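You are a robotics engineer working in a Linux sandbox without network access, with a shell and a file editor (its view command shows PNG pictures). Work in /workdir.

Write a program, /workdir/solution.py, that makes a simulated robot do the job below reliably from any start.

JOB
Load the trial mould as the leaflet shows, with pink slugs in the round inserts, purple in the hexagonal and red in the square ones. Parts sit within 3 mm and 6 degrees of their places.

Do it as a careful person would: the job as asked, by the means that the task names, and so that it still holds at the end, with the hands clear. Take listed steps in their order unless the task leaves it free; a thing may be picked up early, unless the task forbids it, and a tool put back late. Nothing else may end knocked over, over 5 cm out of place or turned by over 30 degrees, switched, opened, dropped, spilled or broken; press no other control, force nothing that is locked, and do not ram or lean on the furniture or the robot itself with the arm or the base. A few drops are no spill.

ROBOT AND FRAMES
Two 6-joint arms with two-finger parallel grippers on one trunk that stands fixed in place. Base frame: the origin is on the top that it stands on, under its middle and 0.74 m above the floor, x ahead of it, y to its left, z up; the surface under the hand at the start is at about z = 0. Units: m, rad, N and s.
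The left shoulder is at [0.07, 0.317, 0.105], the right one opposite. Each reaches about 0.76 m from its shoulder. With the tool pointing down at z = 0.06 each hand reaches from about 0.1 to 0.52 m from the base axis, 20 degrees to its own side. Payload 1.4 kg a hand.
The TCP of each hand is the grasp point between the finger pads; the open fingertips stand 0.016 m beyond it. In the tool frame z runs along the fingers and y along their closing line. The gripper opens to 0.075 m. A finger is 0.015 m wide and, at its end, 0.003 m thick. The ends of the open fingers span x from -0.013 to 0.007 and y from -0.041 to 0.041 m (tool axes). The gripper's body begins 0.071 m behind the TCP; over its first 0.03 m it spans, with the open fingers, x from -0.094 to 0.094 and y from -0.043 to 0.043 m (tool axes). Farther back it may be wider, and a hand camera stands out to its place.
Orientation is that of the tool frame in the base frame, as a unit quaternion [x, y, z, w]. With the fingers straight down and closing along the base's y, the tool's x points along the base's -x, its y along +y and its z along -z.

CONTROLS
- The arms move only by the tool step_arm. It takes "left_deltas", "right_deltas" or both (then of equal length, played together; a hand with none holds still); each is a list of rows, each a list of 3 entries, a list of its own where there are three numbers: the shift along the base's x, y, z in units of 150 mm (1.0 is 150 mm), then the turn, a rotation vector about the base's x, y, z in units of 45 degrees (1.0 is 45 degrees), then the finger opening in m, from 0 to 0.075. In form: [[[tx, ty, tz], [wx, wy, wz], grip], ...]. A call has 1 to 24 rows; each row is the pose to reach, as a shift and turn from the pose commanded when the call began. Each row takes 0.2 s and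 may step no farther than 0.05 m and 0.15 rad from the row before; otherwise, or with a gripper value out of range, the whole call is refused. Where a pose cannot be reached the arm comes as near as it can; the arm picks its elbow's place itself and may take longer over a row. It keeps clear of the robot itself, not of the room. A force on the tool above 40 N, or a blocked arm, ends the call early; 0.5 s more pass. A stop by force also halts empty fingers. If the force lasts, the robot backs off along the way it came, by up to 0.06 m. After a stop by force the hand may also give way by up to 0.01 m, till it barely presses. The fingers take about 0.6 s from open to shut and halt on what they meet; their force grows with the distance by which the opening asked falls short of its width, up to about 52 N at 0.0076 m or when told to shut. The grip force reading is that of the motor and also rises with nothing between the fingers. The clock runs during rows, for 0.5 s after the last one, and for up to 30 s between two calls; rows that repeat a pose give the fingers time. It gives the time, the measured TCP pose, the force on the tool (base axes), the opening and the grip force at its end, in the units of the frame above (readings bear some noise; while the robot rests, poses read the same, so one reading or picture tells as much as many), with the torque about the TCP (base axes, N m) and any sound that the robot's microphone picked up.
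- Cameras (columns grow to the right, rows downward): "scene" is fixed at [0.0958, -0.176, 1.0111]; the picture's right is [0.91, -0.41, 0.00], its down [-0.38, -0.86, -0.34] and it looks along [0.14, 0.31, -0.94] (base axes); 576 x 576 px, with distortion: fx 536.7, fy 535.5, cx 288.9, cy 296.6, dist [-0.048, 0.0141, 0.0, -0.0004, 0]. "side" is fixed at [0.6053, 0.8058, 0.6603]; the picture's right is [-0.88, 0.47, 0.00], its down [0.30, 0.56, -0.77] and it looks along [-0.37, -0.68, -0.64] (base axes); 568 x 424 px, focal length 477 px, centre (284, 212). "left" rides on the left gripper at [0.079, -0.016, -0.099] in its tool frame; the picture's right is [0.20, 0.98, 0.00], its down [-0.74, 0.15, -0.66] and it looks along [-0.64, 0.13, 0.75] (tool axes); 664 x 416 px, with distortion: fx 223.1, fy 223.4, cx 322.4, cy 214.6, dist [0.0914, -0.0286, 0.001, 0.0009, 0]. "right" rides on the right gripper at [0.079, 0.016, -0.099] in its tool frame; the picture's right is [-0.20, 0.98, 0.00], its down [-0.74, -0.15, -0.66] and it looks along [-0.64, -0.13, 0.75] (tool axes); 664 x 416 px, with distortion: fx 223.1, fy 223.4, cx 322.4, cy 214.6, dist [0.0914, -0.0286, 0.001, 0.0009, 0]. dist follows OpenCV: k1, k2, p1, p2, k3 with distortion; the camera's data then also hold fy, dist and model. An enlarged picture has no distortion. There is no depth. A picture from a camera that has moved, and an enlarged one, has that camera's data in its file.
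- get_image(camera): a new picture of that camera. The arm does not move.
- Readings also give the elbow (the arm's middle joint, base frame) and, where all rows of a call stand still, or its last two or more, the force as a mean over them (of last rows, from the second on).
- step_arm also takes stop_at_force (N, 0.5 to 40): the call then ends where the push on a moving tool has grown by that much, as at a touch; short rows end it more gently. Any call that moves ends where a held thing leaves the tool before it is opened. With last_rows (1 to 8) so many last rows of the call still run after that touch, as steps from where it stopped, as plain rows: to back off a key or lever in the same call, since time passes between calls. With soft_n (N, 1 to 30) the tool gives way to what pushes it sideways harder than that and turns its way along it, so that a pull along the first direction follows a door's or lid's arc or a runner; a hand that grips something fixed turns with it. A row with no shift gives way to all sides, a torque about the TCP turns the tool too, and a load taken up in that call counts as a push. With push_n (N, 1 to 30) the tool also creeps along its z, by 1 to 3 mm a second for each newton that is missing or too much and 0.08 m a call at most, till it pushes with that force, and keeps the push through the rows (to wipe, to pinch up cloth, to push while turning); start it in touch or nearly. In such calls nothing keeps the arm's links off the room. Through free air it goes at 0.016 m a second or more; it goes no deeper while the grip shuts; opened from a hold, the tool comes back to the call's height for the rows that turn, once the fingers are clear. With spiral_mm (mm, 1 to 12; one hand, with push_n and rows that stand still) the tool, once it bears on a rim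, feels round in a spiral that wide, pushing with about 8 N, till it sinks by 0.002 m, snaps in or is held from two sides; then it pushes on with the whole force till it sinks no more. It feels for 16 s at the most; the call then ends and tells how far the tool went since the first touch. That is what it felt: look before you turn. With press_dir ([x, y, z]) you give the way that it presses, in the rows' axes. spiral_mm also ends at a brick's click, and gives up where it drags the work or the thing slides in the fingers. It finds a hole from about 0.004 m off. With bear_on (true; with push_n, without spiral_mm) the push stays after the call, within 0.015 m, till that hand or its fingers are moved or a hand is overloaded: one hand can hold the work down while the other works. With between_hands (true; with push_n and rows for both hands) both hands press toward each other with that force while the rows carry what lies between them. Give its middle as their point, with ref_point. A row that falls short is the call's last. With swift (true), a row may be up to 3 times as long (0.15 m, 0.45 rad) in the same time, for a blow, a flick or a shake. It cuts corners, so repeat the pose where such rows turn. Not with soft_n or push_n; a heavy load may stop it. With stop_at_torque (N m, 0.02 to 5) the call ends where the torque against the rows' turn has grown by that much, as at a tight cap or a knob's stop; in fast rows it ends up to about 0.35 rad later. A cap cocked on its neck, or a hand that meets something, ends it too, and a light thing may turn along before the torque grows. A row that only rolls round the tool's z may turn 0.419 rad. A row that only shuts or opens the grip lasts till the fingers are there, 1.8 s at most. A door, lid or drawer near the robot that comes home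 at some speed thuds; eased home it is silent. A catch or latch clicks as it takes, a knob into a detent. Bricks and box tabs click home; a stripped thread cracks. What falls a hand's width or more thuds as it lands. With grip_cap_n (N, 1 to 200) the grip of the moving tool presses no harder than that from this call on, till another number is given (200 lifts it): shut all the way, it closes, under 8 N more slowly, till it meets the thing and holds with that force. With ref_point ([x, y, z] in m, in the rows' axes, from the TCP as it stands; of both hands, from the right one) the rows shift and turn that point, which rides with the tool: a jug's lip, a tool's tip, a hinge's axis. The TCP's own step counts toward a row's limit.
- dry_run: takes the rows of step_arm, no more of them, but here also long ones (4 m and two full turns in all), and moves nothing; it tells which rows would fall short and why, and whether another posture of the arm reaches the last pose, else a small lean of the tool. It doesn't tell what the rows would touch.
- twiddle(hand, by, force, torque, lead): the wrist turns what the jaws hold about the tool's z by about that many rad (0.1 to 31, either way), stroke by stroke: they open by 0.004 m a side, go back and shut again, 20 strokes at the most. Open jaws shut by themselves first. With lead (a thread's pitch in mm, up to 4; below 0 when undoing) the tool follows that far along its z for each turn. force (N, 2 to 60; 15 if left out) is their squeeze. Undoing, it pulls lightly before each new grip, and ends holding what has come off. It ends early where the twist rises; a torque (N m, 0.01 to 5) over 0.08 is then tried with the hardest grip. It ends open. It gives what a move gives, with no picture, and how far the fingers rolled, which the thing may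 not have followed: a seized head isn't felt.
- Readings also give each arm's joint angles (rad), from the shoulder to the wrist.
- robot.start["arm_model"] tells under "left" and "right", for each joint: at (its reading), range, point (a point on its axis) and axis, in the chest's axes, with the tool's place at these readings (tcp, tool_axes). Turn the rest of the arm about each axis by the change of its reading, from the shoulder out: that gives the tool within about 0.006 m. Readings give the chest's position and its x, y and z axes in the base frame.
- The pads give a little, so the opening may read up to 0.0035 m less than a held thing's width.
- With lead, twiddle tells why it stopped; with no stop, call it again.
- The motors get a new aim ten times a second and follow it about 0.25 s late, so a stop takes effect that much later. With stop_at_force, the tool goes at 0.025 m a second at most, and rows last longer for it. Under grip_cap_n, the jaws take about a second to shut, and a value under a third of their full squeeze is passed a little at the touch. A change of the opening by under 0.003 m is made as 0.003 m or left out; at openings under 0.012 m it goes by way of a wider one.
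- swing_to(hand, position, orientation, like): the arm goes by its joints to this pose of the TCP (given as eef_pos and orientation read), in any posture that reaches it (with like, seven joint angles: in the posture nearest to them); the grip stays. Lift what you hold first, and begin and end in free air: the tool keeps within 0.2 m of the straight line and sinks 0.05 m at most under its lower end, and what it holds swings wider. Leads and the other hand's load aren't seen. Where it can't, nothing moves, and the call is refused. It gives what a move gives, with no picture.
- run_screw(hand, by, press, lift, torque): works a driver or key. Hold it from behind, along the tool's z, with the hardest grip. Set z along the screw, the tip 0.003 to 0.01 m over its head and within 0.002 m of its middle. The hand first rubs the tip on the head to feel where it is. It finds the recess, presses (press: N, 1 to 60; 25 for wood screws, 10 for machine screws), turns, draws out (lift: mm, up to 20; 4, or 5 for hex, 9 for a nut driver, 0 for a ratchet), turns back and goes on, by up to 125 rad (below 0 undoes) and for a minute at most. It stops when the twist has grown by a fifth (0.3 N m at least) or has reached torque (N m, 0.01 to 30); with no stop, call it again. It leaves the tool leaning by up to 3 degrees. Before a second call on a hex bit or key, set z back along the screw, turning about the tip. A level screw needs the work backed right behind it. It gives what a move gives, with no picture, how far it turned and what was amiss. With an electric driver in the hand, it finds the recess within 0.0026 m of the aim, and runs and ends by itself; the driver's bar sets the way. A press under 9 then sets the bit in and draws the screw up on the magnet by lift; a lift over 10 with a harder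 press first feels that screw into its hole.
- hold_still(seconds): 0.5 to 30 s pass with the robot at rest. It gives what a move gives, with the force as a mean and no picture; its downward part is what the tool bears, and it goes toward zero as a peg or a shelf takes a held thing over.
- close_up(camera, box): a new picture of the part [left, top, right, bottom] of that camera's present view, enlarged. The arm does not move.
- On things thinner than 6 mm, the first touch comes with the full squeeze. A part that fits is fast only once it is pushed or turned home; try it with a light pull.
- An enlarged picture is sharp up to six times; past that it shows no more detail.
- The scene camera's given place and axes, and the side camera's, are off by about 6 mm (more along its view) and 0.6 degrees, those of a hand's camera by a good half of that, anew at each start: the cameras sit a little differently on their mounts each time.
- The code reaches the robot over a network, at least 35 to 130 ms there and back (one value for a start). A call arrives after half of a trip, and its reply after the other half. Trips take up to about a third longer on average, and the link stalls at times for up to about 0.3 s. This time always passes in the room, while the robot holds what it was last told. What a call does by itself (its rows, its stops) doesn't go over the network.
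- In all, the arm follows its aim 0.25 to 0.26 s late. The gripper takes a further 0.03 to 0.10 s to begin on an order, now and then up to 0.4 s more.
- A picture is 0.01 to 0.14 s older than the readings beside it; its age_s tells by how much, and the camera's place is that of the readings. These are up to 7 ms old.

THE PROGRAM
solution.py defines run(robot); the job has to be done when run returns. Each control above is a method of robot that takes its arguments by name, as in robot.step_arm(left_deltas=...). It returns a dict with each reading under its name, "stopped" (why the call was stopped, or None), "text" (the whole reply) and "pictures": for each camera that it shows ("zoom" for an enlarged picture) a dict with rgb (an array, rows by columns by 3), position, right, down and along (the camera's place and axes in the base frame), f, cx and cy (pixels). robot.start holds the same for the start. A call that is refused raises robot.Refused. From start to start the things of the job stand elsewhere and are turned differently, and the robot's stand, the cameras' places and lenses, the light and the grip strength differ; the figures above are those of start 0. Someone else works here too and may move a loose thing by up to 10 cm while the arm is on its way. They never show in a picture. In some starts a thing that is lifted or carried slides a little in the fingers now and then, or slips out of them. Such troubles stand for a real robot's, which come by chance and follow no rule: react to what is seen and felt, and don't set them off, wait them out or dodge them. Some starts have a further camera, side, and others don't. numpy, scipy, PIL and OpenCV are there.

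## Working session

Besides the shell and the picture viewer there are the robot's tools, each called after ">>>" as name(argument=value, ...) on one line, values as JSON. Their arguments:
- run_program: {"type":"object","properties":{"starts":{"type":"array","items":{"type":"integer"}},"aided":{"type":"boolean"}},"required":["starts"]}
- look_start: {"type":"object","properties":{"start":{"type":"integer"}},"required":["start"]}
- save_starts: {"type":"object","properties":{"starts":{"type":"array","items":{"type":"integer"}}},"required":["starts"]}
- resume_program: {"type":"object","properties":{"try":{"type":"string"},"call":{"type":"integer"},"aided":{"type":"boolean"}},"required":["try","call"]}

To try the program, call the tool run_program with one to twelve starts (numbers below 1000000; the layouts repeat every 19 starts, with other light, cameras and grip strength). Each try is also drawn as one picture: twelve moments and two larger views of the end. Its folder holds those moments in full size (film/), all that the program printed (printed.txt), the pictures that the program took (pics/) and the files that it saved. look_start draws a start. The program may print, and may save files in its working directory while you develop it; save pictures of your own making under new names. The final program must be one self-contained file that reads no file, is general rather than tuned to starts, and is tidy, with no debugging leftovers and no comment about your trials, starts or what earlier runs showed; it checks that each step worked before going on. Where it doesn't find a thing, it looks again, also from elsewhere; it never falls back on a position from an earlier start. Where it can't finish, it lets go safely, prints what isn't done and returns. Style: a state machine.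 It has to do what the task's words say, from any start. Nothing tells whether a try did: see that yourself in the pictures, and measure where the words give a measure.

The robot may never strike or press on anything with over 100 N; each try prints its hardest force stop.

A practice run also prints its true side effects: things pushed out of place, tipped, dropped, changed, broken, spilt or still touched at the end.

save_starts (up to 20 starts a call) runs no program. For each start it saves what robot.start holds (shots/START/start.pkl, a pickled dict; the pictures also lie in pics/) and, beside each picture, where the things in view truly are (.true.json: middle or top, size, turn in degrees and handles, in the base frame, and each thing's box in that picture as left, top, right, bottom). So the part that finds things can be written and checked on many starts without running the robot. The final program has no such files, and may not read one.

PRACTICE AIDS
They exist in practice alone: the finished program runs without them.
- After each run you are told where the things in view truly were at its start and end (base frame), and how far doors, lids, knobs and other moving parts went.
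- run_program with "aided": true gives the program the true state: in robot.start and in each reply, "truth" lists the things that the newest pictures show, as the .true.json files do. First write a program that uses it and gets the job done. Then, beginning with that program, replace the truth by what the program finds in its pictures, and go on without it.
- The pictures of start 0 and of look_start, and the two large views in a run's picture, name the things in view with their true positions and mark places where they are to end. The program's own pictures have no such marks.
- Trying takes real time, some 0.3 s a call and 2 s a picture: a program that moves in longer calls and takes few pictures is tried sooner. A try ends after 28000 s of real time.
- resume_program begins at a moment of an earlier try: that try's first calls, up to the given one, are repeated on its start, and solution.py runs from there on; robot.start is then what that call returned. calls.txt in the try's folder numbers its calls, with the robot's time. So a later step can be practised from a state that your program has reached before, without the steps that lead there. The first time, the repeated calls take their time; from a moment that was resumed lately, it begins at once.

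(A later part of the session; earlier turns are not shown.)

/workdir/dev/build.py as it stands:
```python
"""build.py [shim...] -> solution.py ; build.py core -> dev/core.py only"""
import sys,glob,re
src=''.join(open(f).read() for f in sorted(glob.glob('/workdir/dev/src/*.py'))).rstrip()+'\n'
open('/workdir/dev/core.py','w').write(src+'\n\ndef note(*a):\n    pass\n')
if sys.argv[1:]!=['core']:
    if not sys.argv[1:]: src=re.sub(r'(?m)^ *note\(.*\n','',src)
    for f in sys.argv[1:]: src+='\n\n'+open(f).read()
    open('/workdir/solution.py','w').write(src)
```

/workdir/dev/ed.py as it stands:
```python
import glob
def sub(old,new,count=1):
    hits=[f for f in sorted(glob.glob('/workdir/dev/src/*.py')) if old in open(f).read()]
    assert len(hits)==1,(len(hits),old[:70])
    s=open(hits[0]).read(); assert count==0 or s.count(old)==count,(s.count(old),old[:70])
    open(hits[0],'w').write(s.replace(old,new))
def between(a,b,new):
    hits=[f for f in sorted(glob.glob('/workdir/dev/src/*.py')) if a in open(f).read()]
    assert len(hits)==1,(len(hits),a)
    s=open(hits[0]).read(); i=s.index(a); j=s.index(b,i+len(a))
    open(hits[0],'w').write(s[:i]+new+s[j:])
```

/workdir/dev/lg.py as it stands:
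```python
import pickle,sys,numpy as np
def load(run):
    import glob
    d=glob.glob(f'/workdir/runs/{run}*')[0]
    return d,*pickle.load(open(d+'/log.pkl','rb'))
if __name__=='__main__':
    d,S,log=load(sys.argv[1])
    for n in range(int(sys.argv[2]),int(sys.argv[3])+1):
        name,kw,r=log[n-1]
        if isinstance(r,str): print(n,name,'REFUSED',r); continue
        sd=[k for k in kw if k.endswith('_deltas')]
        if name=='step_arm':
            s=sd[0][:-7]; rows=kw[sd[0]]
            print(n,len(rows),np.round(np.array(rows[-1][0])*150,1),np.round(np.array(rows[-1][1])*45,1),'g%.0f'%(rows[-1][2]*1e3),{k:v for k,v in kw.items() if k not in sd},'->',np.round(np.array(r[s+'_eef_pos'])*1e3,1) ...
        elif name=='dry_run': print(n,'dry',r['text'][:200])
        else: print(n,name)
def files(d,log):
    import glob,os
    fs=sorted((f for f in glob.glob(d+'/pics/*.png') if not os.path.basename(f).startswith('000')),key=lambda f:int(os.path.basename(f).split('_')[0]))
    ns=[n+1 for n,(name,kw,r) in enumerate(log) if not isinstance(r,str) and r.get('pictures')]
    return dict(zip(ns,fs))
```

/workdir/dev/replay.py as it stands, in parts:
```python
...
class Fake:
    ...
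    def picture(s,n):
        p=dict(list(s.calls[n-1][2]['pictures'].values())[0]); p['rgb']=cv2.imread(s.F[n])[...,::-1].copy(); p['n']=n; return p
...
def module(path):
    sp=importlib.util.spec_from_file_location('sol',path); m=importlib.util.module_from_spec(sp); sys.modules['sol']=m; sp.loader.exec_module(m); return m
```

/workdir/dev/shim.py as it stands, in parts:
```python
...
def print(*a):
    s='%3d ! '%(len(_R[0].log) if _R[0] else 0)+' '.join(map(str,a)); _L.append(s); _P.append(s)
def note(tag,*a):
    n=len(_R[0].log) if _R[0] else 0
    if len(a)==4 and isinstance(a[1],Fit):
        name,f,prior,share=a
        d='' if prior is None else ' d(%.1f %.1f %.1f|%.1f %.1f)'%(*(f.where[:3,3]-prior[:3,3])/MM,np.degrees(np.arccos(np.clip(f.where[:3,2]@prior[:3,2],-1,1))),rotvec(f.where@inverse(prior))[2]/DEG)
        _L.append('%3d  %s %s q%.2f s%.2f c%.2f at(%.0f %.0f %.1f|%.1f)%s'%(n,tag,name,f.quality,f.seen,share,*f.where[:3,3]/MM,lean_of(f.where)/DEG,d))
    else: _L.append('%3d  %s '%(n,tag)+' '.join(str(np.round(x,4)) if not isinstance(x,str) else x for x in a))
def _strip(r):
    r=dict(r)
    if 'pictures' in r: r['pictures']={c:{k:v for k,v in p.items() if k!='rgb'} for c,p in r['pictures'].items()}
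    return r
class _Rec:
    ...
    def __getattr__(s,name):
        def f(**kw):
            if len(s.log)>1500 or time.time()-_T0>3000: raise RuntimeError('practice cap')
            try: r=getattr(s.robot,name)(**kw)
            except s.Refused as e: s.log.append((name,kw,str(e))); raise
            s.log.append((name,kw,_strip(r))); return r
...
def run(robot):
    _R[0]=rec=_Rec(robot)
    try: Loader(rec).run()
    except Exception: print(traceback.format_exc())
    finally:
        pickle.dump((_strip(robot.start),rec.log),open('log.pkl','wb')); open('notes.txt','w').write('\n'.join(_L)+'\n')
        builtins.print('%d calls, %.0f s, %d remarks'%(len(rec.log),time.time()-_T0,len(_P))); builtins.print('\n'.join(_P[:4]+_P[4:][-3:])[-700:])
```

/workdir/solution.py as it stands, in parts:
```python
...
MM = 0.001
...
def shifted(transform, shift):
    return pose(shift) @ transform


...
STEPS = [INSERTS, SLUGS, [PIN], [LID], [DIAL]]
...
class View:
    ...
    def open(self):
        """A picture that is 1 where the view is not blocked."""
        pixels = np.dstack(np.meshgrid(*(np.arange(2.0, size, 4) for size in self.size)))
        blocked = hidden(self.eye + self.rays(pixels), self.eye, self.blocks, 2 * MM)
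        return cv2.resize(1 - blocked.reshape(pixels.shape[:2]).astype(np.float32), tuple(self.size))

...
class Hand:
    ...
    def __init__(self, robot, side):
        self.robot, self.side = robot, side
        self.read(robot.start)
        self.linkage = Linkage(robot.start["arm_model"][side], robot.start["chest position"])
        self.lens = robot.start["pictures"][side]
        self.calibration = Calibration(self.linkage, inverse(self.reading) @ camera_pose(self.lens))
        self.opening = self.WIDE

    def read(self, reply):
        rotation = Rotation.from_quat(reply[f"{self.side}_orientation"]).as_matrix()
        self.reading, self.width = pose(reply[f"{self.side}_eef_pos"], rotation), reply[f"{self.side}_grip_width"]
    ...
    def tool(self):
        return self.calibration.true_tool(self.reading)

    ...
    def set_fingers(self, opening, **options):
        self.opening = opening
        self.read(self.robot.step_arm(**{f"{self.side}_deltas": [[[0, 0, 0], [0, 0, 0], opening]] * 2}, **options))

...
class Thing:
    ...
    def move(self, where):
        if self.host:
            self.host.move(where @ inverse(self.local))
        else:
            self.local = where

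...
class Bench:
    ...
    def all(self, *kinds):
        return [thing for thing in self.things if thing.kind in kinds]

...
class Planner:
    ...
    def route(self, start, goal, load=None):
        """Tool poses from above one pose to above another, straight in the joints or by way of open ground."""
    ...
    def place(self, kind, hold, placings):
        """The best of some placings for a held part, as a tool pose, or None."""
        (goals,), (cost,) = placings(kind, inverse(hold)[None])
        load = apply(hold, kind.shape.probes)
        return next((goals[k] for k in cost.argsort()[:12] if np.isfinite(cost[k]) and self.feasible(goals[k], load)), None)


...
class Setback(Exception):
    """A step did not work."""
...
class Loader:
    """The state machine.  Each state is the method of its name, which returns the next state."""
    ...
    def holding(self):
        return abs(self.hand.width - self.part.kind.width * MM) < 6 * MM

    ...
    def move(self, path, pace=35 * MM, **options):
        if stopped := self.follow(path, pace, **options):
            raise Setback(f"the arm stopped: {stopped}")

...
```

```bash
cd /workdir; cat > /tmp/e3.py <<'E'
import sys; sys.path.insert(0,'/workdir/dev')
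from ed import *
sub('''        self.opening = self.WIDE

    def read(self, reply):''','''        self.opening = self.WIDE
        self.read(robot.hold_still(seconds=0.5))

    def read(self, reply):''')
E
python /tmp/e3.py
sed -i 's/len(s.log)>1500 or time.time()-_T0>3000/len(s.log)>2200 or time.time()-_T0>5400/' dev/shim.py
cat > dev/inject.py <<'E'
# dev only: deliberate drops, to exercise the recoveries
_PLAIN=%PLAIN%
_I={}
def _key(start): return int(start['pictures']['scene']['cx']*1000+start['pictures']['scene']['f']*7000)
def _setup(self):
    if 'plan' in _I: return
    k=_key(self.robot.start); rng=_I['rng']=np.random.default_rng(k); _I['count']={}; _I['plan']=plan={}
    if k in _PLAIN: return
    for step,n in enumerate(%COUNTS%):
        for i in rng.choice([6,6,4,1,1][step],n,replace=False): plan[step,int(i)]=str(rng.choice(['lift','mid','above','above','hover']))
    note('inject plan',str(plan))
def _due(self,modes):
    _setup(self); step=[self.part.kind in s for s in STEPS].index(True)
    key=step,sum(t.host is not None for t in self.bench.all(*STEPS[step]))
    if _I['plan'].get(key) in modes: return _I['plan'].pop(key)
def _drop(self,mode,aside):
    if aside: self.move([shifted(self.hand.tool,np.r_[_I['rng'].uniform(-1,1,2)*aside*MM,0])])
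    note('inject',mode,(self.hand.tool@self.hold)[:3,3]/MM)
    self.hand.set_fingers(min(self.hand.width+10*MM,0.075)); self.hand.set_fingers(0.0) if not self.part.kind.large and mode!='hover' else None
    self.hand.opening=0; self.hand.width=0.0 if self.holding() else self.hand.width
    raise Setback('INJECTED '+mode+' '+self.part.kind.name)
_carry,_align,_insert=Loader.carry,Loader.align,Loader.insert
def carry(self):
    m=_due(self,('lift','mid'))
    if m=='mid':
        g=self.planner.place(self.part.kind,self.hold,self.planner.seatings)
        if g is not None:
            p=self.planner.route(self.hand.tool,g,self.load); self.move(p[1:max(2,int(len(p)*_I['rng'].uniform(.3,.8)))])
    if m: _drop(self,m,0)
    return _carry(self)
def align(self):
    if m:=_due(self,('above',)): _drop(self,m,15)
    return _align(self)
def insert(self):
    if m:=_due(self,('hover',)): _drop(self,m,5)
    return _insert(self)
Loader.carry,Loader.align,Loader.insert=carry,align,insert
E
cat > dev/mkinj.py <<'E'
"""mkinj.py COUNTS [plain runs...] -> solution.py with injected drops"""
import sys,os; sys.path.insert(0,'/workdir/dev')
from lg import load
keys=[]
for r in sys.argv[2:]:
    S=load(r)[1]; keys.append(int(S['pictures']['scene']['cx']*1000+S['pictures']['scene']['f']*7000))
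s=open('/workdir/dev/inject.py').read().replace('%PLAIN%',str(keys)).replace('%COUNTS%',sys.argv[1])
open('/tmp/inj.py','w').write(s); os.system('cd /workdir; python dev/build.py dev/shim.py /tmp/inj.py'); print(keys)
E
python dev/mkinj.py "(1,2,1,1,1)" 015_start114 015_start117 015_start126; python -c "import solution"
cat > /tmp/smoke.py <<'E'
"""Offline smoke test: serves logged full pictures in order and crops zooms from them."""
import sys,os; sys.path.insert(0,'/workdir/dev')
from replay import *
os.chdir('/tmp')
class F2(Fake):
    def __getattr__(s,name):
        def f(**kw):
            s.log.append(None)
            if name=='dry_run': return dict(text='every row is in reach')
            if name=='hold_still': return s.start
            if name=='close_up':
                p=s.last; x0,y0,x1,y1=kw['box']; k=664/(x1-x0)
                K=np.array([[p['f'],0,p['cx']-.5],[0,p['fy'],p['cy']-.5],[0,0,1]]); K2=np.array([[p['f']*k,0,(p['cx']-x0)*k-.5],[0,p['f']*k,(p['cy']-y0)*k-.5],[0,0,1]])
                mx,my=cv2.initUndistortRectifyMap(K,np.array(p['dist'],float),None,K2,(664,416),cv2.CV_32FC1)
                q={a:p[a] for a in('position','right','down','along')}; q.update(f=K2[0,0],cx=K2[0,2]+.5,cy=K2[1,2]+.5,rgb=cv2.remap(p['rgb'],mx,my,cv2.INTER_CUBIC))
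                return dict(pictures=dict(zoom=q))
            while True:
                s.i+=1
                if s.i>s.upto: raise End
                if s.calls[s.i-1][0]==name: break
            r=s.calls[s.i-1][2]
            if name=='get_image': s.last=s.picture(s.i); r=dict(r,pictures={kw['camera']:s.last})
            return r
        return f
r=F2(sys.argv[1],int(sys.argv[2])); r.i=0; m=module('/workdir/solution.py')
try: m.run(r)
except End: pass
E
time python /tmp/smoke.py 015_start126 76; grep -v "recognise.* q0.[0-4]" /tmp/notes.txt | cut -c1-120 | tail -90
```

```text
[3970900, 5494800, 3973700]
215 calls, 79 s, 1 remarks
214 ! SURVEY: the arm stopped: the pose is out of reach
 38  echoes 0.0
 39  recognise round insert q0.51 s0.91 c0.77 at(269 -71 2.5|0.3)
 40  recognise round insert q0.55 s0.87 c0.79 at(162 -197 0.7|0.4)
 51  recognise square insert q0.55 s0.91 c0.91 at(288 -126 0.5|0.4)
 58  learn mould q0.77 s0.92 c0.00 at(225 -363 -0.9|0.2) d(-1.3 0.2 -0.9|0.2 -0.1)
 58  recognise rack q0.83 s0.47 c0.81 at(412 -116 -1.3|0.1)
 58  recognise tray q0.79 s0.66 c0.83 at(208 -614 -3.1|0.3)
 58  echoes 0.0
 59  recognise thermometer q0.55 s0.68 c0.67 at(389 -217 8.7|0.5)
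 60  recognise guide pin q0.58 s0.62 c0.95 at(402 -160 11.3|0.2)
 61  recognise guide pin q0.63 s0.61 c0.95 at(406 -157 8.6|0.1)
 61  echoes 0.0
 62  recognise pink slug q0.55 s0.86 c1.00 at(176 -659 1.7|0.1)
 63  recognise pink slug q0.51 s0.86 c0.99 at(175 -655 4.8|0.3)
 64  recognise purple slug q0.75 s0.83 c0.76 at(188 -551 1.1|0.3)
 64  echoes 0.0
 74  recognise square insert q0.51 s0.58 c0.82 at(288 -128 1.1|0.6)
 83  learn mould q0.76 s0.67 c0.00 at(225 -362 -0.6|0.4) d(-2.4 -0.1 -0.6|0.4 0.1)
 83  recognise tray q0.81 s0.74 c0.82 at(206 -611 -1.7|0.6)
 83  echoes 0.0
 83  recognise tray q0.69 s0.56 c0.81 at(395 -543 -0.9|0.3)
 83  echoes 0.0
 84  recognise pink slug q0.56 s0.81 c1.00 at(235 -553 4.1|0.2)
 86  recognise pink slug q0.52 s0.82 c0.99 at(173 -655 4.9|0.4)
 87  recognise purple slug q0.69 s0.60 c0.63 at(230 -608 2.6|0.2)
 87  echoes 0.0
 88  recognise red slug q0.65 s0.82 c0.87 at(224 -662 2.6|0.2)
 88  echoes 0.0
 99  learn mould q0.91 s0.01 c0.00 at(227 -363 0.2|0.0) d(-0.0 -1.9 0.2|0.0 -0.0)
 99  recognise lid q0.84 s0.86 c0.85 at(392 -546 0.4|0.5)
 99  echoes 0.0
 99  recognise lid q0.52 s0.55 c0.92 at(206 -612 -5.4|0.3)
 99  recognise tray q0.85 s0.76 c0.89 at(206 -610 -0.2|1.1)
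 99  echoes 0.0
100  recognise pink slug q0.58 s0.85 c1.00 at(237 -555 4.6|0.3)
101  recognise pink slug q0.64 s0.84 c1.00 at(175 -659 4.5|0.3)
101  echoes 0.0
102  recognise purple slug q0.74 s0.84 c0.78 at(231 -611 3.0|0.1)
102  echoes 0.0
103  recognise red slug q0.73 s0.83 c0.91 at(225 -665 3.6|0.2)
103  echoes 0.0
115  learn mould q0.86 s0.07 c0.00 at(228 -362 1.0|0.2) d(1.0 -1.0 1.0|0.2 -0.1)
115  recognise lid q0.74 s0.90 c0.85 at(393 -546 0.7|0.2)
115  echoes 0.0
116  recognise thermometer q0.55 s0.45 c0.55 at(391 -217 8.6|0.2)
117  recognise pink slug q0.73 s0.87 c1.00 at(237 -555 4.2|0.4)
117  echoes 0.0
118  recognise purple slug q0.58 s0.83 c0.70 at(231 -609 3.5|0.2)
128  learn mould q0.00 s0.00 c0.00 at(227 -361 0.0|0.0) d(0.0 0.0 0.0|0.0 0.0)
128  recognise rack q0.84 s0.91 c0.78 at(414 -115 2.2|0.9)
128  echoes 0.0
129  recognise thermometer q0.53 s0.92 c0.72 at(392 -215 10.8|0.5)
130  recognise guide pin q0.63 s0.54 c0.86 at(408 -157 10.8|0.3)
130  echoes 0.0344
131  recognise guide pin q0.60 s0.54 c0.94 at(441 -11 11.1|0.2)
131  echoes 0.0301
132  recognise guide pin q0.68 s0.54 c0.88 at(417 -109 12.0|0.5)
132  echoes 0.0437
137  recognise hexagonal insert q0.55 s0.88 c0.65 at(356 -292 1.6|0.3)
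149  learn mould q0.00 s0.00 c0.00 at(227 -361 0.0|0.0) d(0.0 0.0 0.0|0.0 0.0)
149  recognise rack q0.84 s0.87 c0.80 at(414 -113 2.2|1.2)
149  echoes 0.0
150  recognise thermometer q0.60 s0.69 c0.68 at(393 -213 8.2|0.9)
151  recognise guide pin q0.72 s0.56 c0.91 at(407 -156 11.9|1.1)
151  echoes 0.0039
152  recognise guide pin q0.65 s0.54 c0.93 at(418 -109 11.9|0.6)
152  echoes 0.0
153  recognise guide pin q0.69 s0.55 c0.92 at(408 -156 10.9|1.0)
153  echoes 0.004
154  recognise guide pin q0.63 s0.54 c0.93 at(421 -109 9.9|0.6)
154  echoes 0.0
155  recognise guide pin q0.61 s0.54 c0.93 at(430 -61 12.5|0.7)
155  echoes 0.0115
166  recognise square insert q0.54 s0.09 c0.00 at(433 3 -0.8|0.1)
171  learn mould q0.74 s0.45 c0.00 at(226 -359 -2.1|0.8) d(-0.8 2.3 -2.1|0.8 0.0)
171  recognise lid q0.57 s0.21 c0.69 at(247 -362 -0.3|0.8)
172  recognise thermometer q0.50 s0.65 c0.63 at(387 -213 8.7|0.7)
174  recognise guide pin q0.55 s0.55 c0.87 at(406 -155 8.7|0.5)
187  recognise square insert q0.59 s0.84 c0.74 at(79 -150 1.7|0.7)
193  learn mould q0.82 s0.86 c0.00 at(226 -360 -0.7|0.8) d(-0.9 1.8 -0.7|0.8 -0.0)
193  recognise lid q0.80 s0.63 c0.72 at(389 -543 -1.8|0.4)
193  echoes 0.0
193  recognise rack q0.83 s0.44 c0.78 at(397 -173 -0.0|0.3)
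196  recognise round insert q0.52 s0.86 c0.79 at(162 -194 -1.5|0.8)
209  recognise square insert q0.50 s0.76 c0.65 at(79 -151 -0.1|0.4)
212 CHOOSE  t=79
212 SURVEY  t=79
214 ! SURVEY: the arm stopped: the pose is out of reach
214 RECOVER  t=79
214 REVIEW  t=79
real	1m20.531s
user	2m14.028s
sys	0m1.614s
```

>>> run_program(starts=[114,117,126,200,201,202,203,204], aided=true)

```text
start 114: the program ran to its end; ended at 763 s after 631 calls; force stops 0; side effects: none; picture: runs/016_start114/film.png
truly, at the start (base frame, m): mould base middle [0.304, 0.218, 0.014], turned -87.0 degrees; round insert middle [0.139, 0.253, 0.014], turned -104.0 degrees; silicone slug middle [0.205, -0.109, 0.015], turned -121.0 degrees; hexagonal insert middle [0.283, 0.517, 0.014], turned -56.0 degrees; round insert middle [0.22, 0.415, 0.014], turned -70.0 degrees; silicone slug middle [0.276, -0.089, 0.015], turned -121.0 degrees; silicone slug middle [0.261, -0.016, 0.015], turned -121.0 degrees; square insert middle [0.324, 0.446, 0.014], turned -72.0 degrees; silicone slug middle [0.248, -0.135, 0.015], turned -121.0 degrees; square insert middle [0.176, 0.347, 0.014], turned -82.0 degrees; silicone slug middle [0.233, -0.062, 0.015], turned -121.0 degrees; guide pin middle [0.462, 0.448, 0.041], turned -92.0 degrees; hexagonal insert middle [0.198, 0.229, 0.014], turned -120.0 degrees; guide pin middle [0.46, 0.4, 0.041], turned -92.0 degrees; guide pin middle [0.458, 0.352, 0.041], turned -92.0 degrees; guide pin middle [0.456, 0.304, 0.041], turned -92.0 degrees
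truly, at the end (base frame, m): mould base middle [0.304, 0.218, 0.014], turned -87.0 degrees; round insert middle [0.33, 0.269, 0.028], turned -175.0 degrees; silicone slug middle [0.273, 0.266, 0.041], turned -74.0 degrees; hexagonal insert middle [0.332, 0.22, 0.028], turned -87.0 degrees; round insert middle [0.274, 0.266, 0.028], turned -106.0 degrees; silicone slug middle [0.331, 0.219, 0.041], turned -71.0 degrees; silicone slug middle [0.277, 0.216, 0.041], turned -73.0 degrees; square insert middle [0.335, 0.17, 0.028], turned -87.0 degrees; silicone slug middle [0.279, 0.166, 0.041], turned -86.0 degrees; square insert middle [0.279, 0.166, 0.028], turned -177.0 degrees; silicone slug middle [0.335, 0.169, 0.041], turned -89.0 degrees; guide pin middle [0.35, 0.306, 0.041], turned -102.0 degrees; hexagonal insert middle [0.277, 0.217, 0.028], turned -147.0 degrees; guide pin middle [0.25, 0.301, 0.041], turned -106.0 degrees; guide pin middle [0.359, 0.135, 0.041], turned -122.0 degrees; guide pin middle [0.259, 0.13, 0.041], turned -137.0 degrees
631 calls, 1094 s, 0 remarks

start 117: the program ran to its end; ended at 757 s after 624 calls; force stops 0; side effects: none; picture: runs/016_start117/film.png
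truly, at the start (base frame, m): mould base middle [0.213, -0.347, 0.014], turned -77.0 degrees; round insert middle [0.113, -0.199, 0.014], turned -78.0 degrees; silicone slug middle [0.158, -0.634, 0.015], turned -101.0 degrees; hexagonal insert middle [0.12, -0.056, 0.014], turned -76.0 degrees; round insert middle [0.182, -0.124, 0.014], turned -128.0 degrees; silicone slug middle [0.217, -0.591, 0.015], turned -101.0 degrees; silicone slug middle [0.179, -0.528, 0.015], turned -101.0 degrees; square insert middle [0.339, -0.115, 0.014], turned -56.0 degrees; silicone slug middle [0.207, -0.644, 0.015], turned -101.0 degrees; square insert middle [0.25, -0.107, 0.014], turned -123.0 degrees; silicone slug middle [0.168, -0.581, 0.015], turned -101.0 degrees; guide pin middle [0.448, -0.028, 0.041], turned -100.0 degrees; hexagonal insert middle [0.32, -0.201, 0.014], turned -94.0 degrees; guide pin middle [0.439, -0.075, 0.041], turned -100.0 degrees; guide pin middle [0.431, -0.123, 0.041], turned -100.0 degrees; guide pin middle [0.422, -0.17, 0.041], turned -100.0 degrees
truly, at the end (base frame, m): mould base middle [0.213, -0.347, 0.014], turned -77.0 degrees; round insert middle [0.174, -0.305, 0.028], turned -144.0 degrees; silicone slug middle [0.23, -0.293, 0.041], turned -41.0 degrees; hexagonal insert middle [0.186, -0.354, 0.028], turned 163.0 degrees; round insert middle [0.229, -0.292, 0.028], turned 154.0 degrees; silicone slug middle [0.24, -0.342, 0.041], turned -62.0 degrees; silicone slug middle [0.187, -0.354, 0.041], turned -91.0 degrees; square insert middle [0.252, -0.39, 0.028], turned -77.0 degrees; silicone slug middle [0.251, -0.39, 0.041], turned -75.0 degrees; square insert middle [0.198, -0.403, 0.028], turned 103.0 degrees; silicone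 slug middle [0.197, -0.403, 0.041], turned -76.0 degrees; guide pin middle [0.242, -0.252, 0.041], turned -117.0 degrees; hexagonal insert middle [0.241, -0.341, 0.028], turned -77.0 degrees; guide pin middle [0.282, -0.42, 0.041], turned 136.0 degrees; guide pin middle [0.185, -0.443, 0.041], turned 171.0 degrees; guide pin middle [0.145, -0.275, 0.041], turned 135.0 degrees
624 calls, 1092 s, 1 remarks
234 ! CARRY: the round insert has left the fingers

start 126: the program ran to its end; ended at 705 s after 599 calls; force stops 0; side effects: none; picture: runs/016_start126/film.png
truly, at the start (base frame, m): mould base middle [0.228, -0.36, 0.014], turned -96.0 degrees; round insert middle [0.164, -0.194, 0.014], turned -72.0 degrees; silicone slug middle [0.175, -0.654, 0.015], turned -96.0 degrees; hexagonal insert middle [0.182, -0.099, 0.014], turned -56.0 degrees; round insert middle [0.272, -0.068, 0.014], turned -77.0 degrees; silicone slug middle [0.231, -0.606, 0.015], turned -96.0 degrees; silicone slug middle [0.187, -0.546, 0.015], turned -96.0 degrees; square insert middle [0.291, -0.125, 0.014], turned -95.0 degrees; silicone slug middle [0.224, -0.659, 0.015], turned -96.0 degrees; square insert middle [0.081, -0.151, 0.014], turned -127.0 degrees; silicone slug middle [0.181, -0.6, 0.015], turned -96.0 degrees; guide pin middle [0.435, -0.017, 0.041], turned -102.0 degrees; hexagonal insert middle [0.356, -0.292, 0.014], turned -63.0 degrees; guide pin middle [0.425, -0.064, 0.041], turned -102.0 degrees; guide pin middle [0.414, -0.111, 0.041], turned -102.0 degrees; guide pin middle [0.404, -0.158, 0.041], turned -102.0 degrees
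truly, at the end (base frame, m): mould base middle [0.228, -0.36, 0.014], turned -96.0 degrees; round insert middle [0.205, -0.307, 0.028], turned -108.0 degrees; silicone slug middle [0.262, -0.314, 0.041], turned -29.0 degrees; hexagonal insert middle [0.2, -0.358, 0.028], turned -156.0 degrees; round insert middle [0.261, -0.314, 0.028], turned -134.0 degrees; silicone slug middle [0.257, -0.363, 0.041], turned -57.0 degrees; square insert middle [0.25, -0.413, 0.028], turned -96.0 degrees; silicone slug middle [0.249, -0.414, 0.041], turned -74.0 degrees; square insert middle [0.194, -0.407, 0.028], turned 173.0 degrees; silicone slug middle [0.193, -0.407, 0.041], turned -88.0 degrees; guide pin middle [0.287, -0.28, 0.041], turned -129.0 degrees; hexagonal insert middle [0.256, -0.363, 0.028], turned -97.0 degrees; guide pin middle [0.268, -0.451, 0.041], turned -96.0 degrees; guide pin middle [0.168, -0.44, 0.041], turned 86.0 degrees; guide pin middle [0.188, -0.27, 0.041], turned -167.0 degrees; silicone slug middle [0.206, -0.307, 0.041], turned -72.0 degrees
599 calls, 1039 s, 1 remarks
165 ! CHECK: the square insert is not in its place

start 200: the program ran to its end; ended at 1233 s after 1041 calls; force stops 0; side effects: none; picture: runs/016_start200/film.png
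truly, at the start (base frame, m): mould base middle [0.222, -0.349, 0.014], turned -92.0 degrees; round insert middle [0.211, -0.205, 0.014], turned -73.0 degrees; silicone slug middle [0.132, -0.655, 0.015], turned -82.0 degrees; hexagonal insert middle [0.13, -0.049, 0.014], turned -70.0 degrees; round insert middle [0.262, -0.042, 0.014], turned -109.0 degrees; silicone slug middle [0.174, -0.595, 0.015], turned -82.0 degrees; silicone slug middle [0.117, -0.548, 0.015], turned -82.0 degrees; square insert middle [0.253, -0.123, 0.014], turned -79.0 degrees; silicone slug middle [0.181, -0.649, 0.015], turned -82.0 degrees; square insert middle [0.15, -0.212, 0.014], turned -89.0 degrees; silicone slug middle [0.124, -0.602, 0.015], turned -82.0 degrees; guide pin middle [0.432, -0.038, 0.041], turned -112.0 degrees; hexagonal insert middle [0.279, -0.216, 0.014], turned -89.0 degrees; guide pin middle [0.414, -0.082, 0.041], turned -112.0 degrees; guide pin middle [0.396, -0.127, 0.041], turned -112.0 degrees; guide pin middle [0.378, -0.172, 0.041], turned -112.0 degrees
truly, at the end (base frame, m): mould base middle [0.222, -0.349, 0.014], turned -92.0 degrees; round insert middle [0.196, -0.298, 0.028], turned -118.0 degrees; silicone slug middle [0.251, -0.301, 0.041], turned -14.0 degrees; hexagonal insert middle [0.25, -0.35, 0.028], turned -152.0 degrees; round insert middle [0.252, -0.301, 0.028], turned -175.0 degrees; silicone slug middle [0.25, -0.351, 0.041], turned -25.0 degrees; silicone slug middle [0.193, -0.348, 0.041], turned -70.0 degrees; square insert middle [0.248, -0.4, 0.028], turned -92.0 degrees; silicone slug middle [0.247, -0.401, 0.041], turned -42.0 degrees; square insert middle [0.191, -0.398, 0.028], turned 178.0 degrees; silicone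 slug middle [0.19, -0.398, 0.041], turned -56.0 degrees; guide pin middle [0.268, -0.437, 0.041], turned 110.0 degrees; hexagonal insert middle [0.193, -0.348, 0.028], turned 88.0 degrees; guide pin middle [0.275, -0.265, 0.041], turned -141.0 degrees; guide pin middle [0.168, -0.433, 0.041], turned 130.0 degrees; guide pin middle [0.175, -0.261, 0.041], turned -151.0 degrees
1041 calls, 1714 s, 9 remarks
224 ! INSERT: INJECTED hover hexagonal insert
357 ! CARRY: INJECTED lift pink slug
480 ! ALIGN: INJECTED above pink slug
627 ! ALIGN: INJECTED above guide pin
859 ! CARRY: INJECTED mid thermometer
884 ! PICK: the fingers met something above the thermometer
960 ! PICK: the hand does not come to rest over the thermometer

start 201: the program ran to its end; ended at 1012 s after 818 calls; force stops 0; side effects: none; picture: runs/016_start201/film.png
truly, at the start (base frame, m): mould base middle [0.215, -0.36, 0.014], turned -84.0 degrees; round insert middle [0.179, -0.152, 0.014], turned -66.0 degrees; silicone slug middle [0.128, -0.666, 0.015], turned -87.0 degrees; hexagonal insert middle [0.115, -0.047, 0.014], turned -107.0 degrees; round insert middle [0.266, -0.017, 0.014], turned -64.0 degrees; silicone slug middle [0.176, -0.609, 0.015], turned -87.0 degrees; silicone slug middle [0.123, -0.558, 0.015], turned -87.0 degrees; square insert middle [0.273, -0.117, 0.014], turned -90.0 degrees; silicone slug middle [0.178, -0.663, 0.015], turned -87.0 degrees; square insert middle [0.124, -0.118, 0.014], turned -73.0 degrees; silicone slug middle [0.126, -0.612, 0.015], turned -87.0 degrees; guide pin middle [0.394, -0.05, 0.041], turned -103.0 degrees; hexagonal insert middle [0.367, -0.315, 0.014], turned -103.0 degrees; guide pin middle [0.383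, -0.097, 0.041], turned -103.0 degrees; guide pin middle [0.372, -0.144, 0.041], turned -103.0 degrees; guide pin middle [0.362, -0.191, 0.041], turned -103.0 degrees
truly, at the end (base frame, m): mould base middle [0.215, -0.36, 0.014], turned -84.0 degrees; round insert middle [0.182, -0.314, 0.028], turned 76.0 degrees; silicone slug middle [0.236, -0.308, 0.041], turned -51.0 degrees; hexagonal insert middle [0.188, -0.363, 0.028], turned 36.0 degrees; round insert middle [0.237, -0.308, 0.028], turned -137.0 degrees; silicone slug middle [0.242, -0.357, 0.041], turned -50.0 degrees; silicone slug middle [0.122, -0.558, 0.015], turned -87.0 degrees; square insert middle [0.249, -0.407, 0.028], turned -174.0 degrees; silicone slug middle [0.248, -0.407, 0.041], turned -42.0 degrees; square insert middle [0.193, -0.413, 0.028], turned 96.0 degrees; silicone slug middle [0.192, -0.412, 0.041], turned -80.0 degrees; guide pin middle [0.394, -0.05, 0.041], turned -103.0 degrees; hexagonal insert middle [0.243, -0.357, 0.028], turned -144.0 degrees; guide pin middle [0.383, -0.097, 0.041], turned -103.0 degrees; guide pin middle [0.372, -0.144, 0.041], turned -103.0 degrees; guide pin middle [0.362, -0.191, 0.041], turned -103.0 degrees
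818 calls, 1530 s, 9 remarks
176 ! PICK: the square insert is not where it was
287 ! CARRY: INJECTED mid round insert
426 ! ALIGN: INJECTED above red slug
495 ! ALIGN: INJECTED above pink slug
817 ! Not done: 4 x guide pin
817 ! Not done: 1 x lid
817 ! Not done: 1 x thermometer

start 202: the program ran to its end; ended at 943 s after 936 calls; force stops 0; side effects: none; picture: runs/016_start202/film.png
truly, at the start (base frame, m): mould base middle [0.228, -0.36, 0.014], turned -96.0 degrees; round insert middle [0.164, -0.194, 0.014], turned -72.0 degrees; silicone slug middle [0.175, -0.654, 0.015], turned -96.0 degrees; hexagonal insert middle [0.182, -0.099, 0.014], turned -56.0 degrees; round insert middle [0.272, -0.068, 0.014], turned -77.0 degrees; silicone slug middle [0.231, -0.606, 0.015], turned -96.0 degrees; silicone slug middle [0.187, -0.546, 0.015], turned -96.0 degrees; square insert middle [0.291, -0.125, 0.014], turned -95.0 degrees; silicone slug middle [0.224, -0.659, 0.015], turned -96.0 degrees; square insert middle [0.081, -0.151, 0.014], turned -127.0 degrees; silicone slug middle [0.181, -0.6, 0.015], turned -96.0 degrees; guide pin middle [0.435, -0.017, 0.041], turned -102.0 degrees; hexagonal insert middle [0.356, -0.292, 0.014], turned -63.0 degrees; guide pin middle [0.425, -0.064, 0.041], turned -102.0 degrees; guide pin middle [0.414, -0.111, 0.041], turned -102.0 degrees; guide pin middle [0.404, -0.158, 0.041], turned -102.0 degrees
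truly, at the end (base frame, m): mould base middle [0.228, -0.36, 0.014], turned -96.0 degrees; round insert middle [0.206, -0.308, 0.028], turned -109.0 degrees; silicone slug middle [0.261, -0.313, 0.041], turned -23.0 degrees; hexagonal insert middle [0.2, -0.358, 0.028], turned -156.0 degrees; round insert middle [0.261, -0.314, 0.028], turned -134.0 degrees; silicone slug middle [0.256, -0.364, 0.041], turned -56.0 degrees; silicone slug middle [0.13, -0.365, 0.009], turned -101.0 degrees; square insert middle [0.251, -0.413, 0.028], turned -96.0 degrees; silicone slug middle [0.251, -0.414, 0.041], turned -74.0 degrees; square insert middle [0.195, -0.407, 0.028], turned 174.0 degrees; silicone slug middle [0.195, -0.407, 0.041], turned -59.0 degrees; guide pin middle [0.435, -0.017, 0.041], turned -102.0 degrees; hexagonal insert middle [0.256, -0.364, 0.028], turned -96.0 degrees; guide pin middle [0.425, -0.064, 0.041], turned -102.0 degrees; guide pin middle [0.414, -0.111, 0.041], turned -102.0 degrees; guide pin middle [0.404, -0.158, 0.041], turned -102.0 degrees
936 calls, 1511 s, 15 remarks
116 ! CARRY: INJECTED mid hexagonal insert
227 ! PICK: the square insert has left the fingers
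338 ! ALIGN: INJECTED above pink slug
494 ! ALIGN: INJECTED above purple slug
935 ! Not done: 4 x guide pin
935 ! Not done: 1 x lid
935 ! Not done: 1 x thermometer

start 203: the program ran to its end; ended at 947 s after 781 calls; force stops 0; side effects: none; picture: runs/016_start203/film.png
truly, at the start (base frame, m): mould base middle [0.289, -0.278, 0.014], turned -91.0 degrees; round insert middle [0.15, -0.236, 0.014], turned -62.0 degrees; silicone slug middle [0.146, -0.563, 0.015], turned -121.0 degrees; hexagonal insert middle [0.182, 0.003, 0.014], turned -57.0 degrees; round insert middle [0.244, -0.084, 0.014], turned -104.0 degrees; silicone slug middle [0.216, -0.542, 0.015], turned -121.0 degrees; silicone slug middle [0.201, -0.47, 0.015], turned -121.0 degrees; square insert middle [0.187, -0.144, 0.014], turned -49.0 degrees; silicone slug middle [0.189, -0.588, 0.015], turned -121.0 degrees; square insert middle [0.172, -0.085, 0.014], turned -127.0 degrees; silicone slug middle [0.173, -0.516, 0.015], turned -121.0 degrees; guide pin middle [0.448, -0.032, 0.041], turned -91.0 degrees; hexagonal insert middle [0.319, -0.118, 0.014], turned -74.0 degrees; guide pin middle [0.447, -0.079, 0.041], turned -91.0 degrees; guide pin middle [0.446, -0.127, 0.041], turned -91.0 degrees; guide pin middle [0.445, -0.175, 0.041], turned -91.0 degrees
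truly, at the end (base frame, m): mould base middle [0.289, -0.278, 0.014], turned -91.0 degrees; round insert middle [0.262, -0.228, 0.028], turned -35.0 degrees; silicone slug middle [0.145, -0.563, 0.015], turned -121.0 degrees; hexagonal insert middle [0.317, -0.278, 0.028], turned -151.0 degrees; round insert middle [0.318, -0.228, 0.028], turned -130.0 degrees; silicone slug middle [0.314, -0.279, 0.046], turned -67.0 degrees; silicone slug middle [0.201, -0.47, 0.015], turned -121.0 degrees; square insert middle [0.26, -0.327, 0.028], turned -91.0 degrees; silicone slug middle [0.261, -0.327, 0.041], turned 171.0 degrees; square insert middle [0.316, -0.328, 0.028], turned -91.0 degrees; silicone slug middle [0.173, -0.516, 0.015], turned -121.0 degrees; guide pin middle [0.448, -0.032, 0.041], turned -91.0 degrees; hexagonal insert middle [0.261, -0.277, 0.028], turned -90.0 degrees; guide pin middle [0.447, -0.079, 0.041], turned -91.0 degrees; guide pin middle [0.446, -0.127, 0.041], turned -91.0 degrees; guide pin middle [0.445, -0.175, 0.041], turned -91.0 degrees
781 calls, 1532 s, 9 remarks
194 ! CARRY: INJECTED mid square insert
323 ! ALIGN: INJECTED above red slug
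401 ! ALIGN: INJECTED above purple slug
780 ! Not done: 2 x pink slug
780 ! Not done: 4 x guide pin
780 ! Not done: 1 x lid
780 ! Not done: 1 x thermometer

start 204: the program ran to its end; ended at 1102 s after 853 calls; force stops 0; side effects: none; picture: runs/016_start204/film.png
truly, at the start (base frame, m): mould base middle [0.223, -0.366, 0.014], turned -88.0 degrees; round insert middle [0.211, -0.229, 0.014], turned -114.0 degrees; silicone slug middle [0.231, -0.656, 0.015], turned -67.0 degrees; hexagonal insert middle [0.324, -0.177, 0.014], turned -91.0 degrees; round insert middle [0.339, -0.041, 0.014], turned -79.0 degrees; silicone slug middle [0.256, -0.586, 0.015], turned -67.0 degrees; silicone slug middle [0.189, -0.556, 0.015], turned -67.0 degrees; square insert middle [0.149, -0.164, 0.014], turned -100.0 degrees; silicone slug middle [0.277, -0.636, 0.015], turned -67.0 degrees; square insert middle [0.233, -0.115, 0.014], turned -74.0 degrees; silicone slug middle [0.21, -0.606, 0.015], turned -67.0 degrees; guide pin middle [0.406, -0.019, 0.041], turned -84.0 degrees; hexagonal insert middle [0.217, -0.168, 0.014], turned -96.0 degrees; guide pin middle [0.411, -0.067, 0.041], turned -84.0 degrees; guide pin middle [0.415, -0.114, 0.041], turned -84.0 degrees; guide pin middle [0.42, -0.162, 0.041], turned -84.0 degrees
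truly, at the end (base frame, m): mould base middle [0.223, -0.366, 0.014], turned -88.0 degrees; round insert middle [0.194, -0.317, 0.028], turned -159.0 degrees; silicone slug middle [0.25, -0.315, 0.041], turned -16.0 degrees; hexagonal insert middle [0.251, -0.366, 0.028], turned -88.0 degrees; round insert middle [0.249, -0.316, 0.028], turned -161.0 degrees; silicone slug middle [0.25, -0.365, 0.041], turned -34.0 degrees; silicone slug middle [0.196, -0.368, 0.041], turned -50.0 degrees; silicone slug middle [0.253, -0.416, 0.041], turned -52.0 degrees; square insert middle [0.253, -0.416, 0.028], turned -89.0 degrees; silicone slug middle [0.197, -0.416, 0.041], turned -81.0 degrees; guide pin middle [0.275, -0.451, 0.041], turned -127.0 degrees; hexagonal insert middle [0.195, -0.368, 0.028], turned 152.0 degrees; guide pin middle [0.271, -0.279, 0.041], turned -113.0 degrees; guide pin middle [0.175, -0.454, 0.041], turned -112.0 degrees; guide pin middle [0.171, -0.282, 0.041], turned -88.0 degrees; silicone slug middle [0.194, -0.318, 0.041], turned -51.0 degrees
853 calls, 1544 s, 7 remarks
211 ! CARRY: INJECTED lift square insert
322 ! ALIGN: INJECTED above pink slug
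426 ! ALIGN: INJECTED above red slug
516 ! PICK: the fingers met something above the red slug
676 ! INSERT: INJECTED hover guide pin
709 ! CARRY: INJECTED lift lid
771 ! ALIGN: INJECTED above thermometer
```

```bash
cd /workdir; cat > dev/sm.sh <<'E'
#!/bin/bash
# sm.sh BATCH : one line of events per run
for d in /workdir/runs/$1*; do echo "=== $(basename $d)"; grep -E '^ *[0-9]+ (!|SURVEY|SEARCH|SET_DOWN|GIVE|FINISH)| plan rest| inject plan' $d/notes.txt | cut -c1-170 | awk '{printf "%s | ", $0} END{print ""}' | sed 's/  */ /g' | cut -c1-${2:-2200}; done
E
cat > dev/nt.sh <<'E'
#!/bin/bash
# nt.sh RUN a b : notes without the weak matches
awk -v a=$2 -v b=$3 '$1>=a && $1<=b' /workdir/runs/$1*/notes.txt | grep -v "recognise.* q0.[0-${4:-5}]" | grep -v inspect | cut -c1-150
E
chmod +x dev/*.sh; dev/sm.sh 016
```

```text
=== 016_start114
 26 SURVEY t=45 | 241 SURVEY t=540 | 630 FINISH thermometer t=1091 | 
=== 016_start117
 26 SURVEY t=44 | 234 ! CARRY: the round insert has left the fingers | 250 SEARCH round insert t=574 | 623 FINISH thermometer t=1089 | 
=== 016_start126
 26 SURVEY t=45 | 165 ! CHECK: the square insert is not in its place | 598 FINISH thermometer t=1037 | 
=== 016_start200
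 26 SURVEY t=44 | 135 inject plan {(0, 3): 'hover', (1, 1): 'lift', (1, 4): 'above', (2, 2): 'above', (3, 0): 'lift', (4, 0): 'mid'} | 224 ! INSERT: INJECTED hover hexagonal insert | 241 SEARCH hexagonal insert t=521 | 357 ! CARRY: INJECTED lift pink slug | 382 SEARCH pink slug t=774 | 480 ! ALIGN: INJECTED above pink slug | 503 SEARCH pink slug t=916 | 627 ! ALIGN: INJECTED above guide pin | 653 SEARCH guide pin t=1115 | 736 ! CARRY: INJECTED lift lid | 738 SEARCH lid t=1221 | 769 ! PICK: the lid is not where it was | 770 SURVEY t=1253 | 859 ! CARRY: INJECTED mid thermometer | 868 SEARCH thermometer t=1378 | 876 plan restings 155.0 25.533 | 884 ! PICK: the fingers met something above the thermometer | 893 SURVEY t=1448 | 923 plan restings 150.0 30.3272 | 935 SET_DOWN thermometer t=1518 | 960 ! PICK: the hand does not come to rest over the thermometer | 970 SEARCH thermometer t=1580 | 1040 FINISH thermometer t=1712 | 
=== 016_start201
 26 SURVEY t=48 | 128 inject plan {(0, 5): 'mid', (1, 3): 'above', (1, 4): 'above', (2, 1): 'above', (3, 0): 'mid', (4, 0): 'hover'} | 176 ! PICK: the square insert is not where it was | 193 SEARCH square insert t=465 | 287 ! CARRY: INJECTED mid round insert | 302 SEARCH round insert t=755 | 426 ! ALIGN: INJECTED above red slug | 449 SEARCH red slug t=928 | 495 ! ALIGN: INJECTED above pink slug | 517 SEARCH pink slug t=1004 | 549 SURVEY t=1063 | 584 SEARCH pink slug t=1126 | 616 SURVEY t=1177 | 651 SEARCH pink slug t=1245 | 683 SURVEY t=1300 | 718 SEARCH pink slug t=1366 | 750 SURVEY t=1421 | 785 SEARCH pink slug t=1484 | 817 GIVE_UP pink slug t=1527 | 817 FINISH pink slug t=1527 | 817 ! Not done: 1 x pink slug | 817 ! Not done: 1 x purple slug | 817 ! Not done: 4 x guide pin | 817 ! Not done: 1 x lid | 817 ! Not done: 1 x thermometer | 
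=== 016_start202
 26 SURVEY t=46 | 82 inject plan {(0, 1): 'mid', (1, 1): 'above', (1, 5): 'above', (2, 2): 'above', (3, 0): 'hover', (4, 0): 'mid'} | 116 ! CARRY: INJECTED mid hexagonal insert | 135 SEARCH hexagonal insert t=284 | 227 ! PICK: the square insert has left the fingers | 243 SEARCH square insert t=560 | 338 ! ALIGN: INJECTED above pink slug | 373 SEARCH pink slug t=762 | 494 ! ALIGN: INJECTED above purple slug | 515 SEARCH purple slug t=915 | 538 ! CHOOSE: the fingers cannot get at any of the parts | 557 SURVEY t=969 | 609 ! CHOOSE: the fingers cannot get at any of the parts | 628 SEARCH purple slug t=1081 | 652 ! CHOOSE: the fingers cannot get at any of the parts | 671 SURVEY t=1132 | 724 ! CHOOSE: the fingers cannot get at any of the parts | 743 SEARCH purple slug t=1237 | 765 ! CHOOSE: the fingers cannot get at any of the parts | 784 SURVEY t=1288 | 816 SEARCH purple slug t=1348 | 838 ! CHOOSE: the fingers cannot get at any of the parts | 857 SURVEY t=1401 | 893 SEARCH purple slug t=1468 | 916 ! CHOOSE: the fingers cannot get at any of the parts | 935 GIVE_UP purple slug t=1510 | 935 FINISH purple slug t=1510 | 935 ! Not done: 1 x purple slug | 935 ! Not done: 4 x guide pin | 935 ! Not done: 1 x lid | 935 ! Not done: 1 x thermometer | 
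=== 016_start203
 26 SURVEY t=41 | 122 inject plan {(0, 3): 'mid', (1, 1): 'above', (1, 0): 'above', (2, 0): 'mid', (3, 0): 'lift', (4, 0): 'hover'} | 194 ! CARRY: INJECTED mid square insert | 211 SEARCH square insert t=461 | 220 plan restings 45.0 44.9057 | 228 SET_DOWN square insert t=600 | 323 ! ALIGN: INJECTED above red slug | 357 SEARCH red slug t=808 | 401 ! ALIGN: INJECTED above purple slug | 433 SEARCH purple slug t=890 | 470 SURVEY t=956 | 511 SEARCH purple slug t=1036 | 548 SURVEY t=1104 | 589 SEARCH purple slug t=1193 | 626 SURVEY t=1254 | 666 SEARCH purple slug t=1333 | 703 SURVEY t=1399 | 743 SEARCH purple slug t=1482 | 780 GIVE_UP purple slug t=1530 | 780 FINISH purple slug t=1530 | 780 ! Not done: 2 x pink slug | 780 ! Not done: 2 x purple slug | 780 ! Not done: 1 x red slug | 780 ! Not done: 4 x guide pin | 780 ! Not done: 1 x lid | 780 ! Not done: 1 x thermometer | 
=== 016_start204
 26 SURVEY t=46 | 104 inject plan {(0, 4): 'lift', (1, 3): 'above', (1, 1): 'above', (2, 3): 'hover', (3, 0): 'lift', (4, 0): 'above'} | 211 ! CARRY: INJECTED lift square insert | 227 SEARCH square insert t=509 | 322 ! ALIGN: INJECTED above pink slug | 355 SEARCH pink slug t=742 | 426 ! ALIGN: INJECTED above red slug | 449 SEARCH red slug t=850 | 516 ! PICK: the fingers met something above the red slug | 536 SEARCH red slug t=955 | 676 ! INSERT: INJECTED hover guide pin | 709 ! CARRY: INJECTED lift lid | 711 SEARCH lid t=1177 | 771 ! ALIGN: INJECTED above thermometer | 780 SEARCH thermometer t=1255 | 819 plan restings 140.0 38.7909 | 852 FINISH thermometer t=1542 | 
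```

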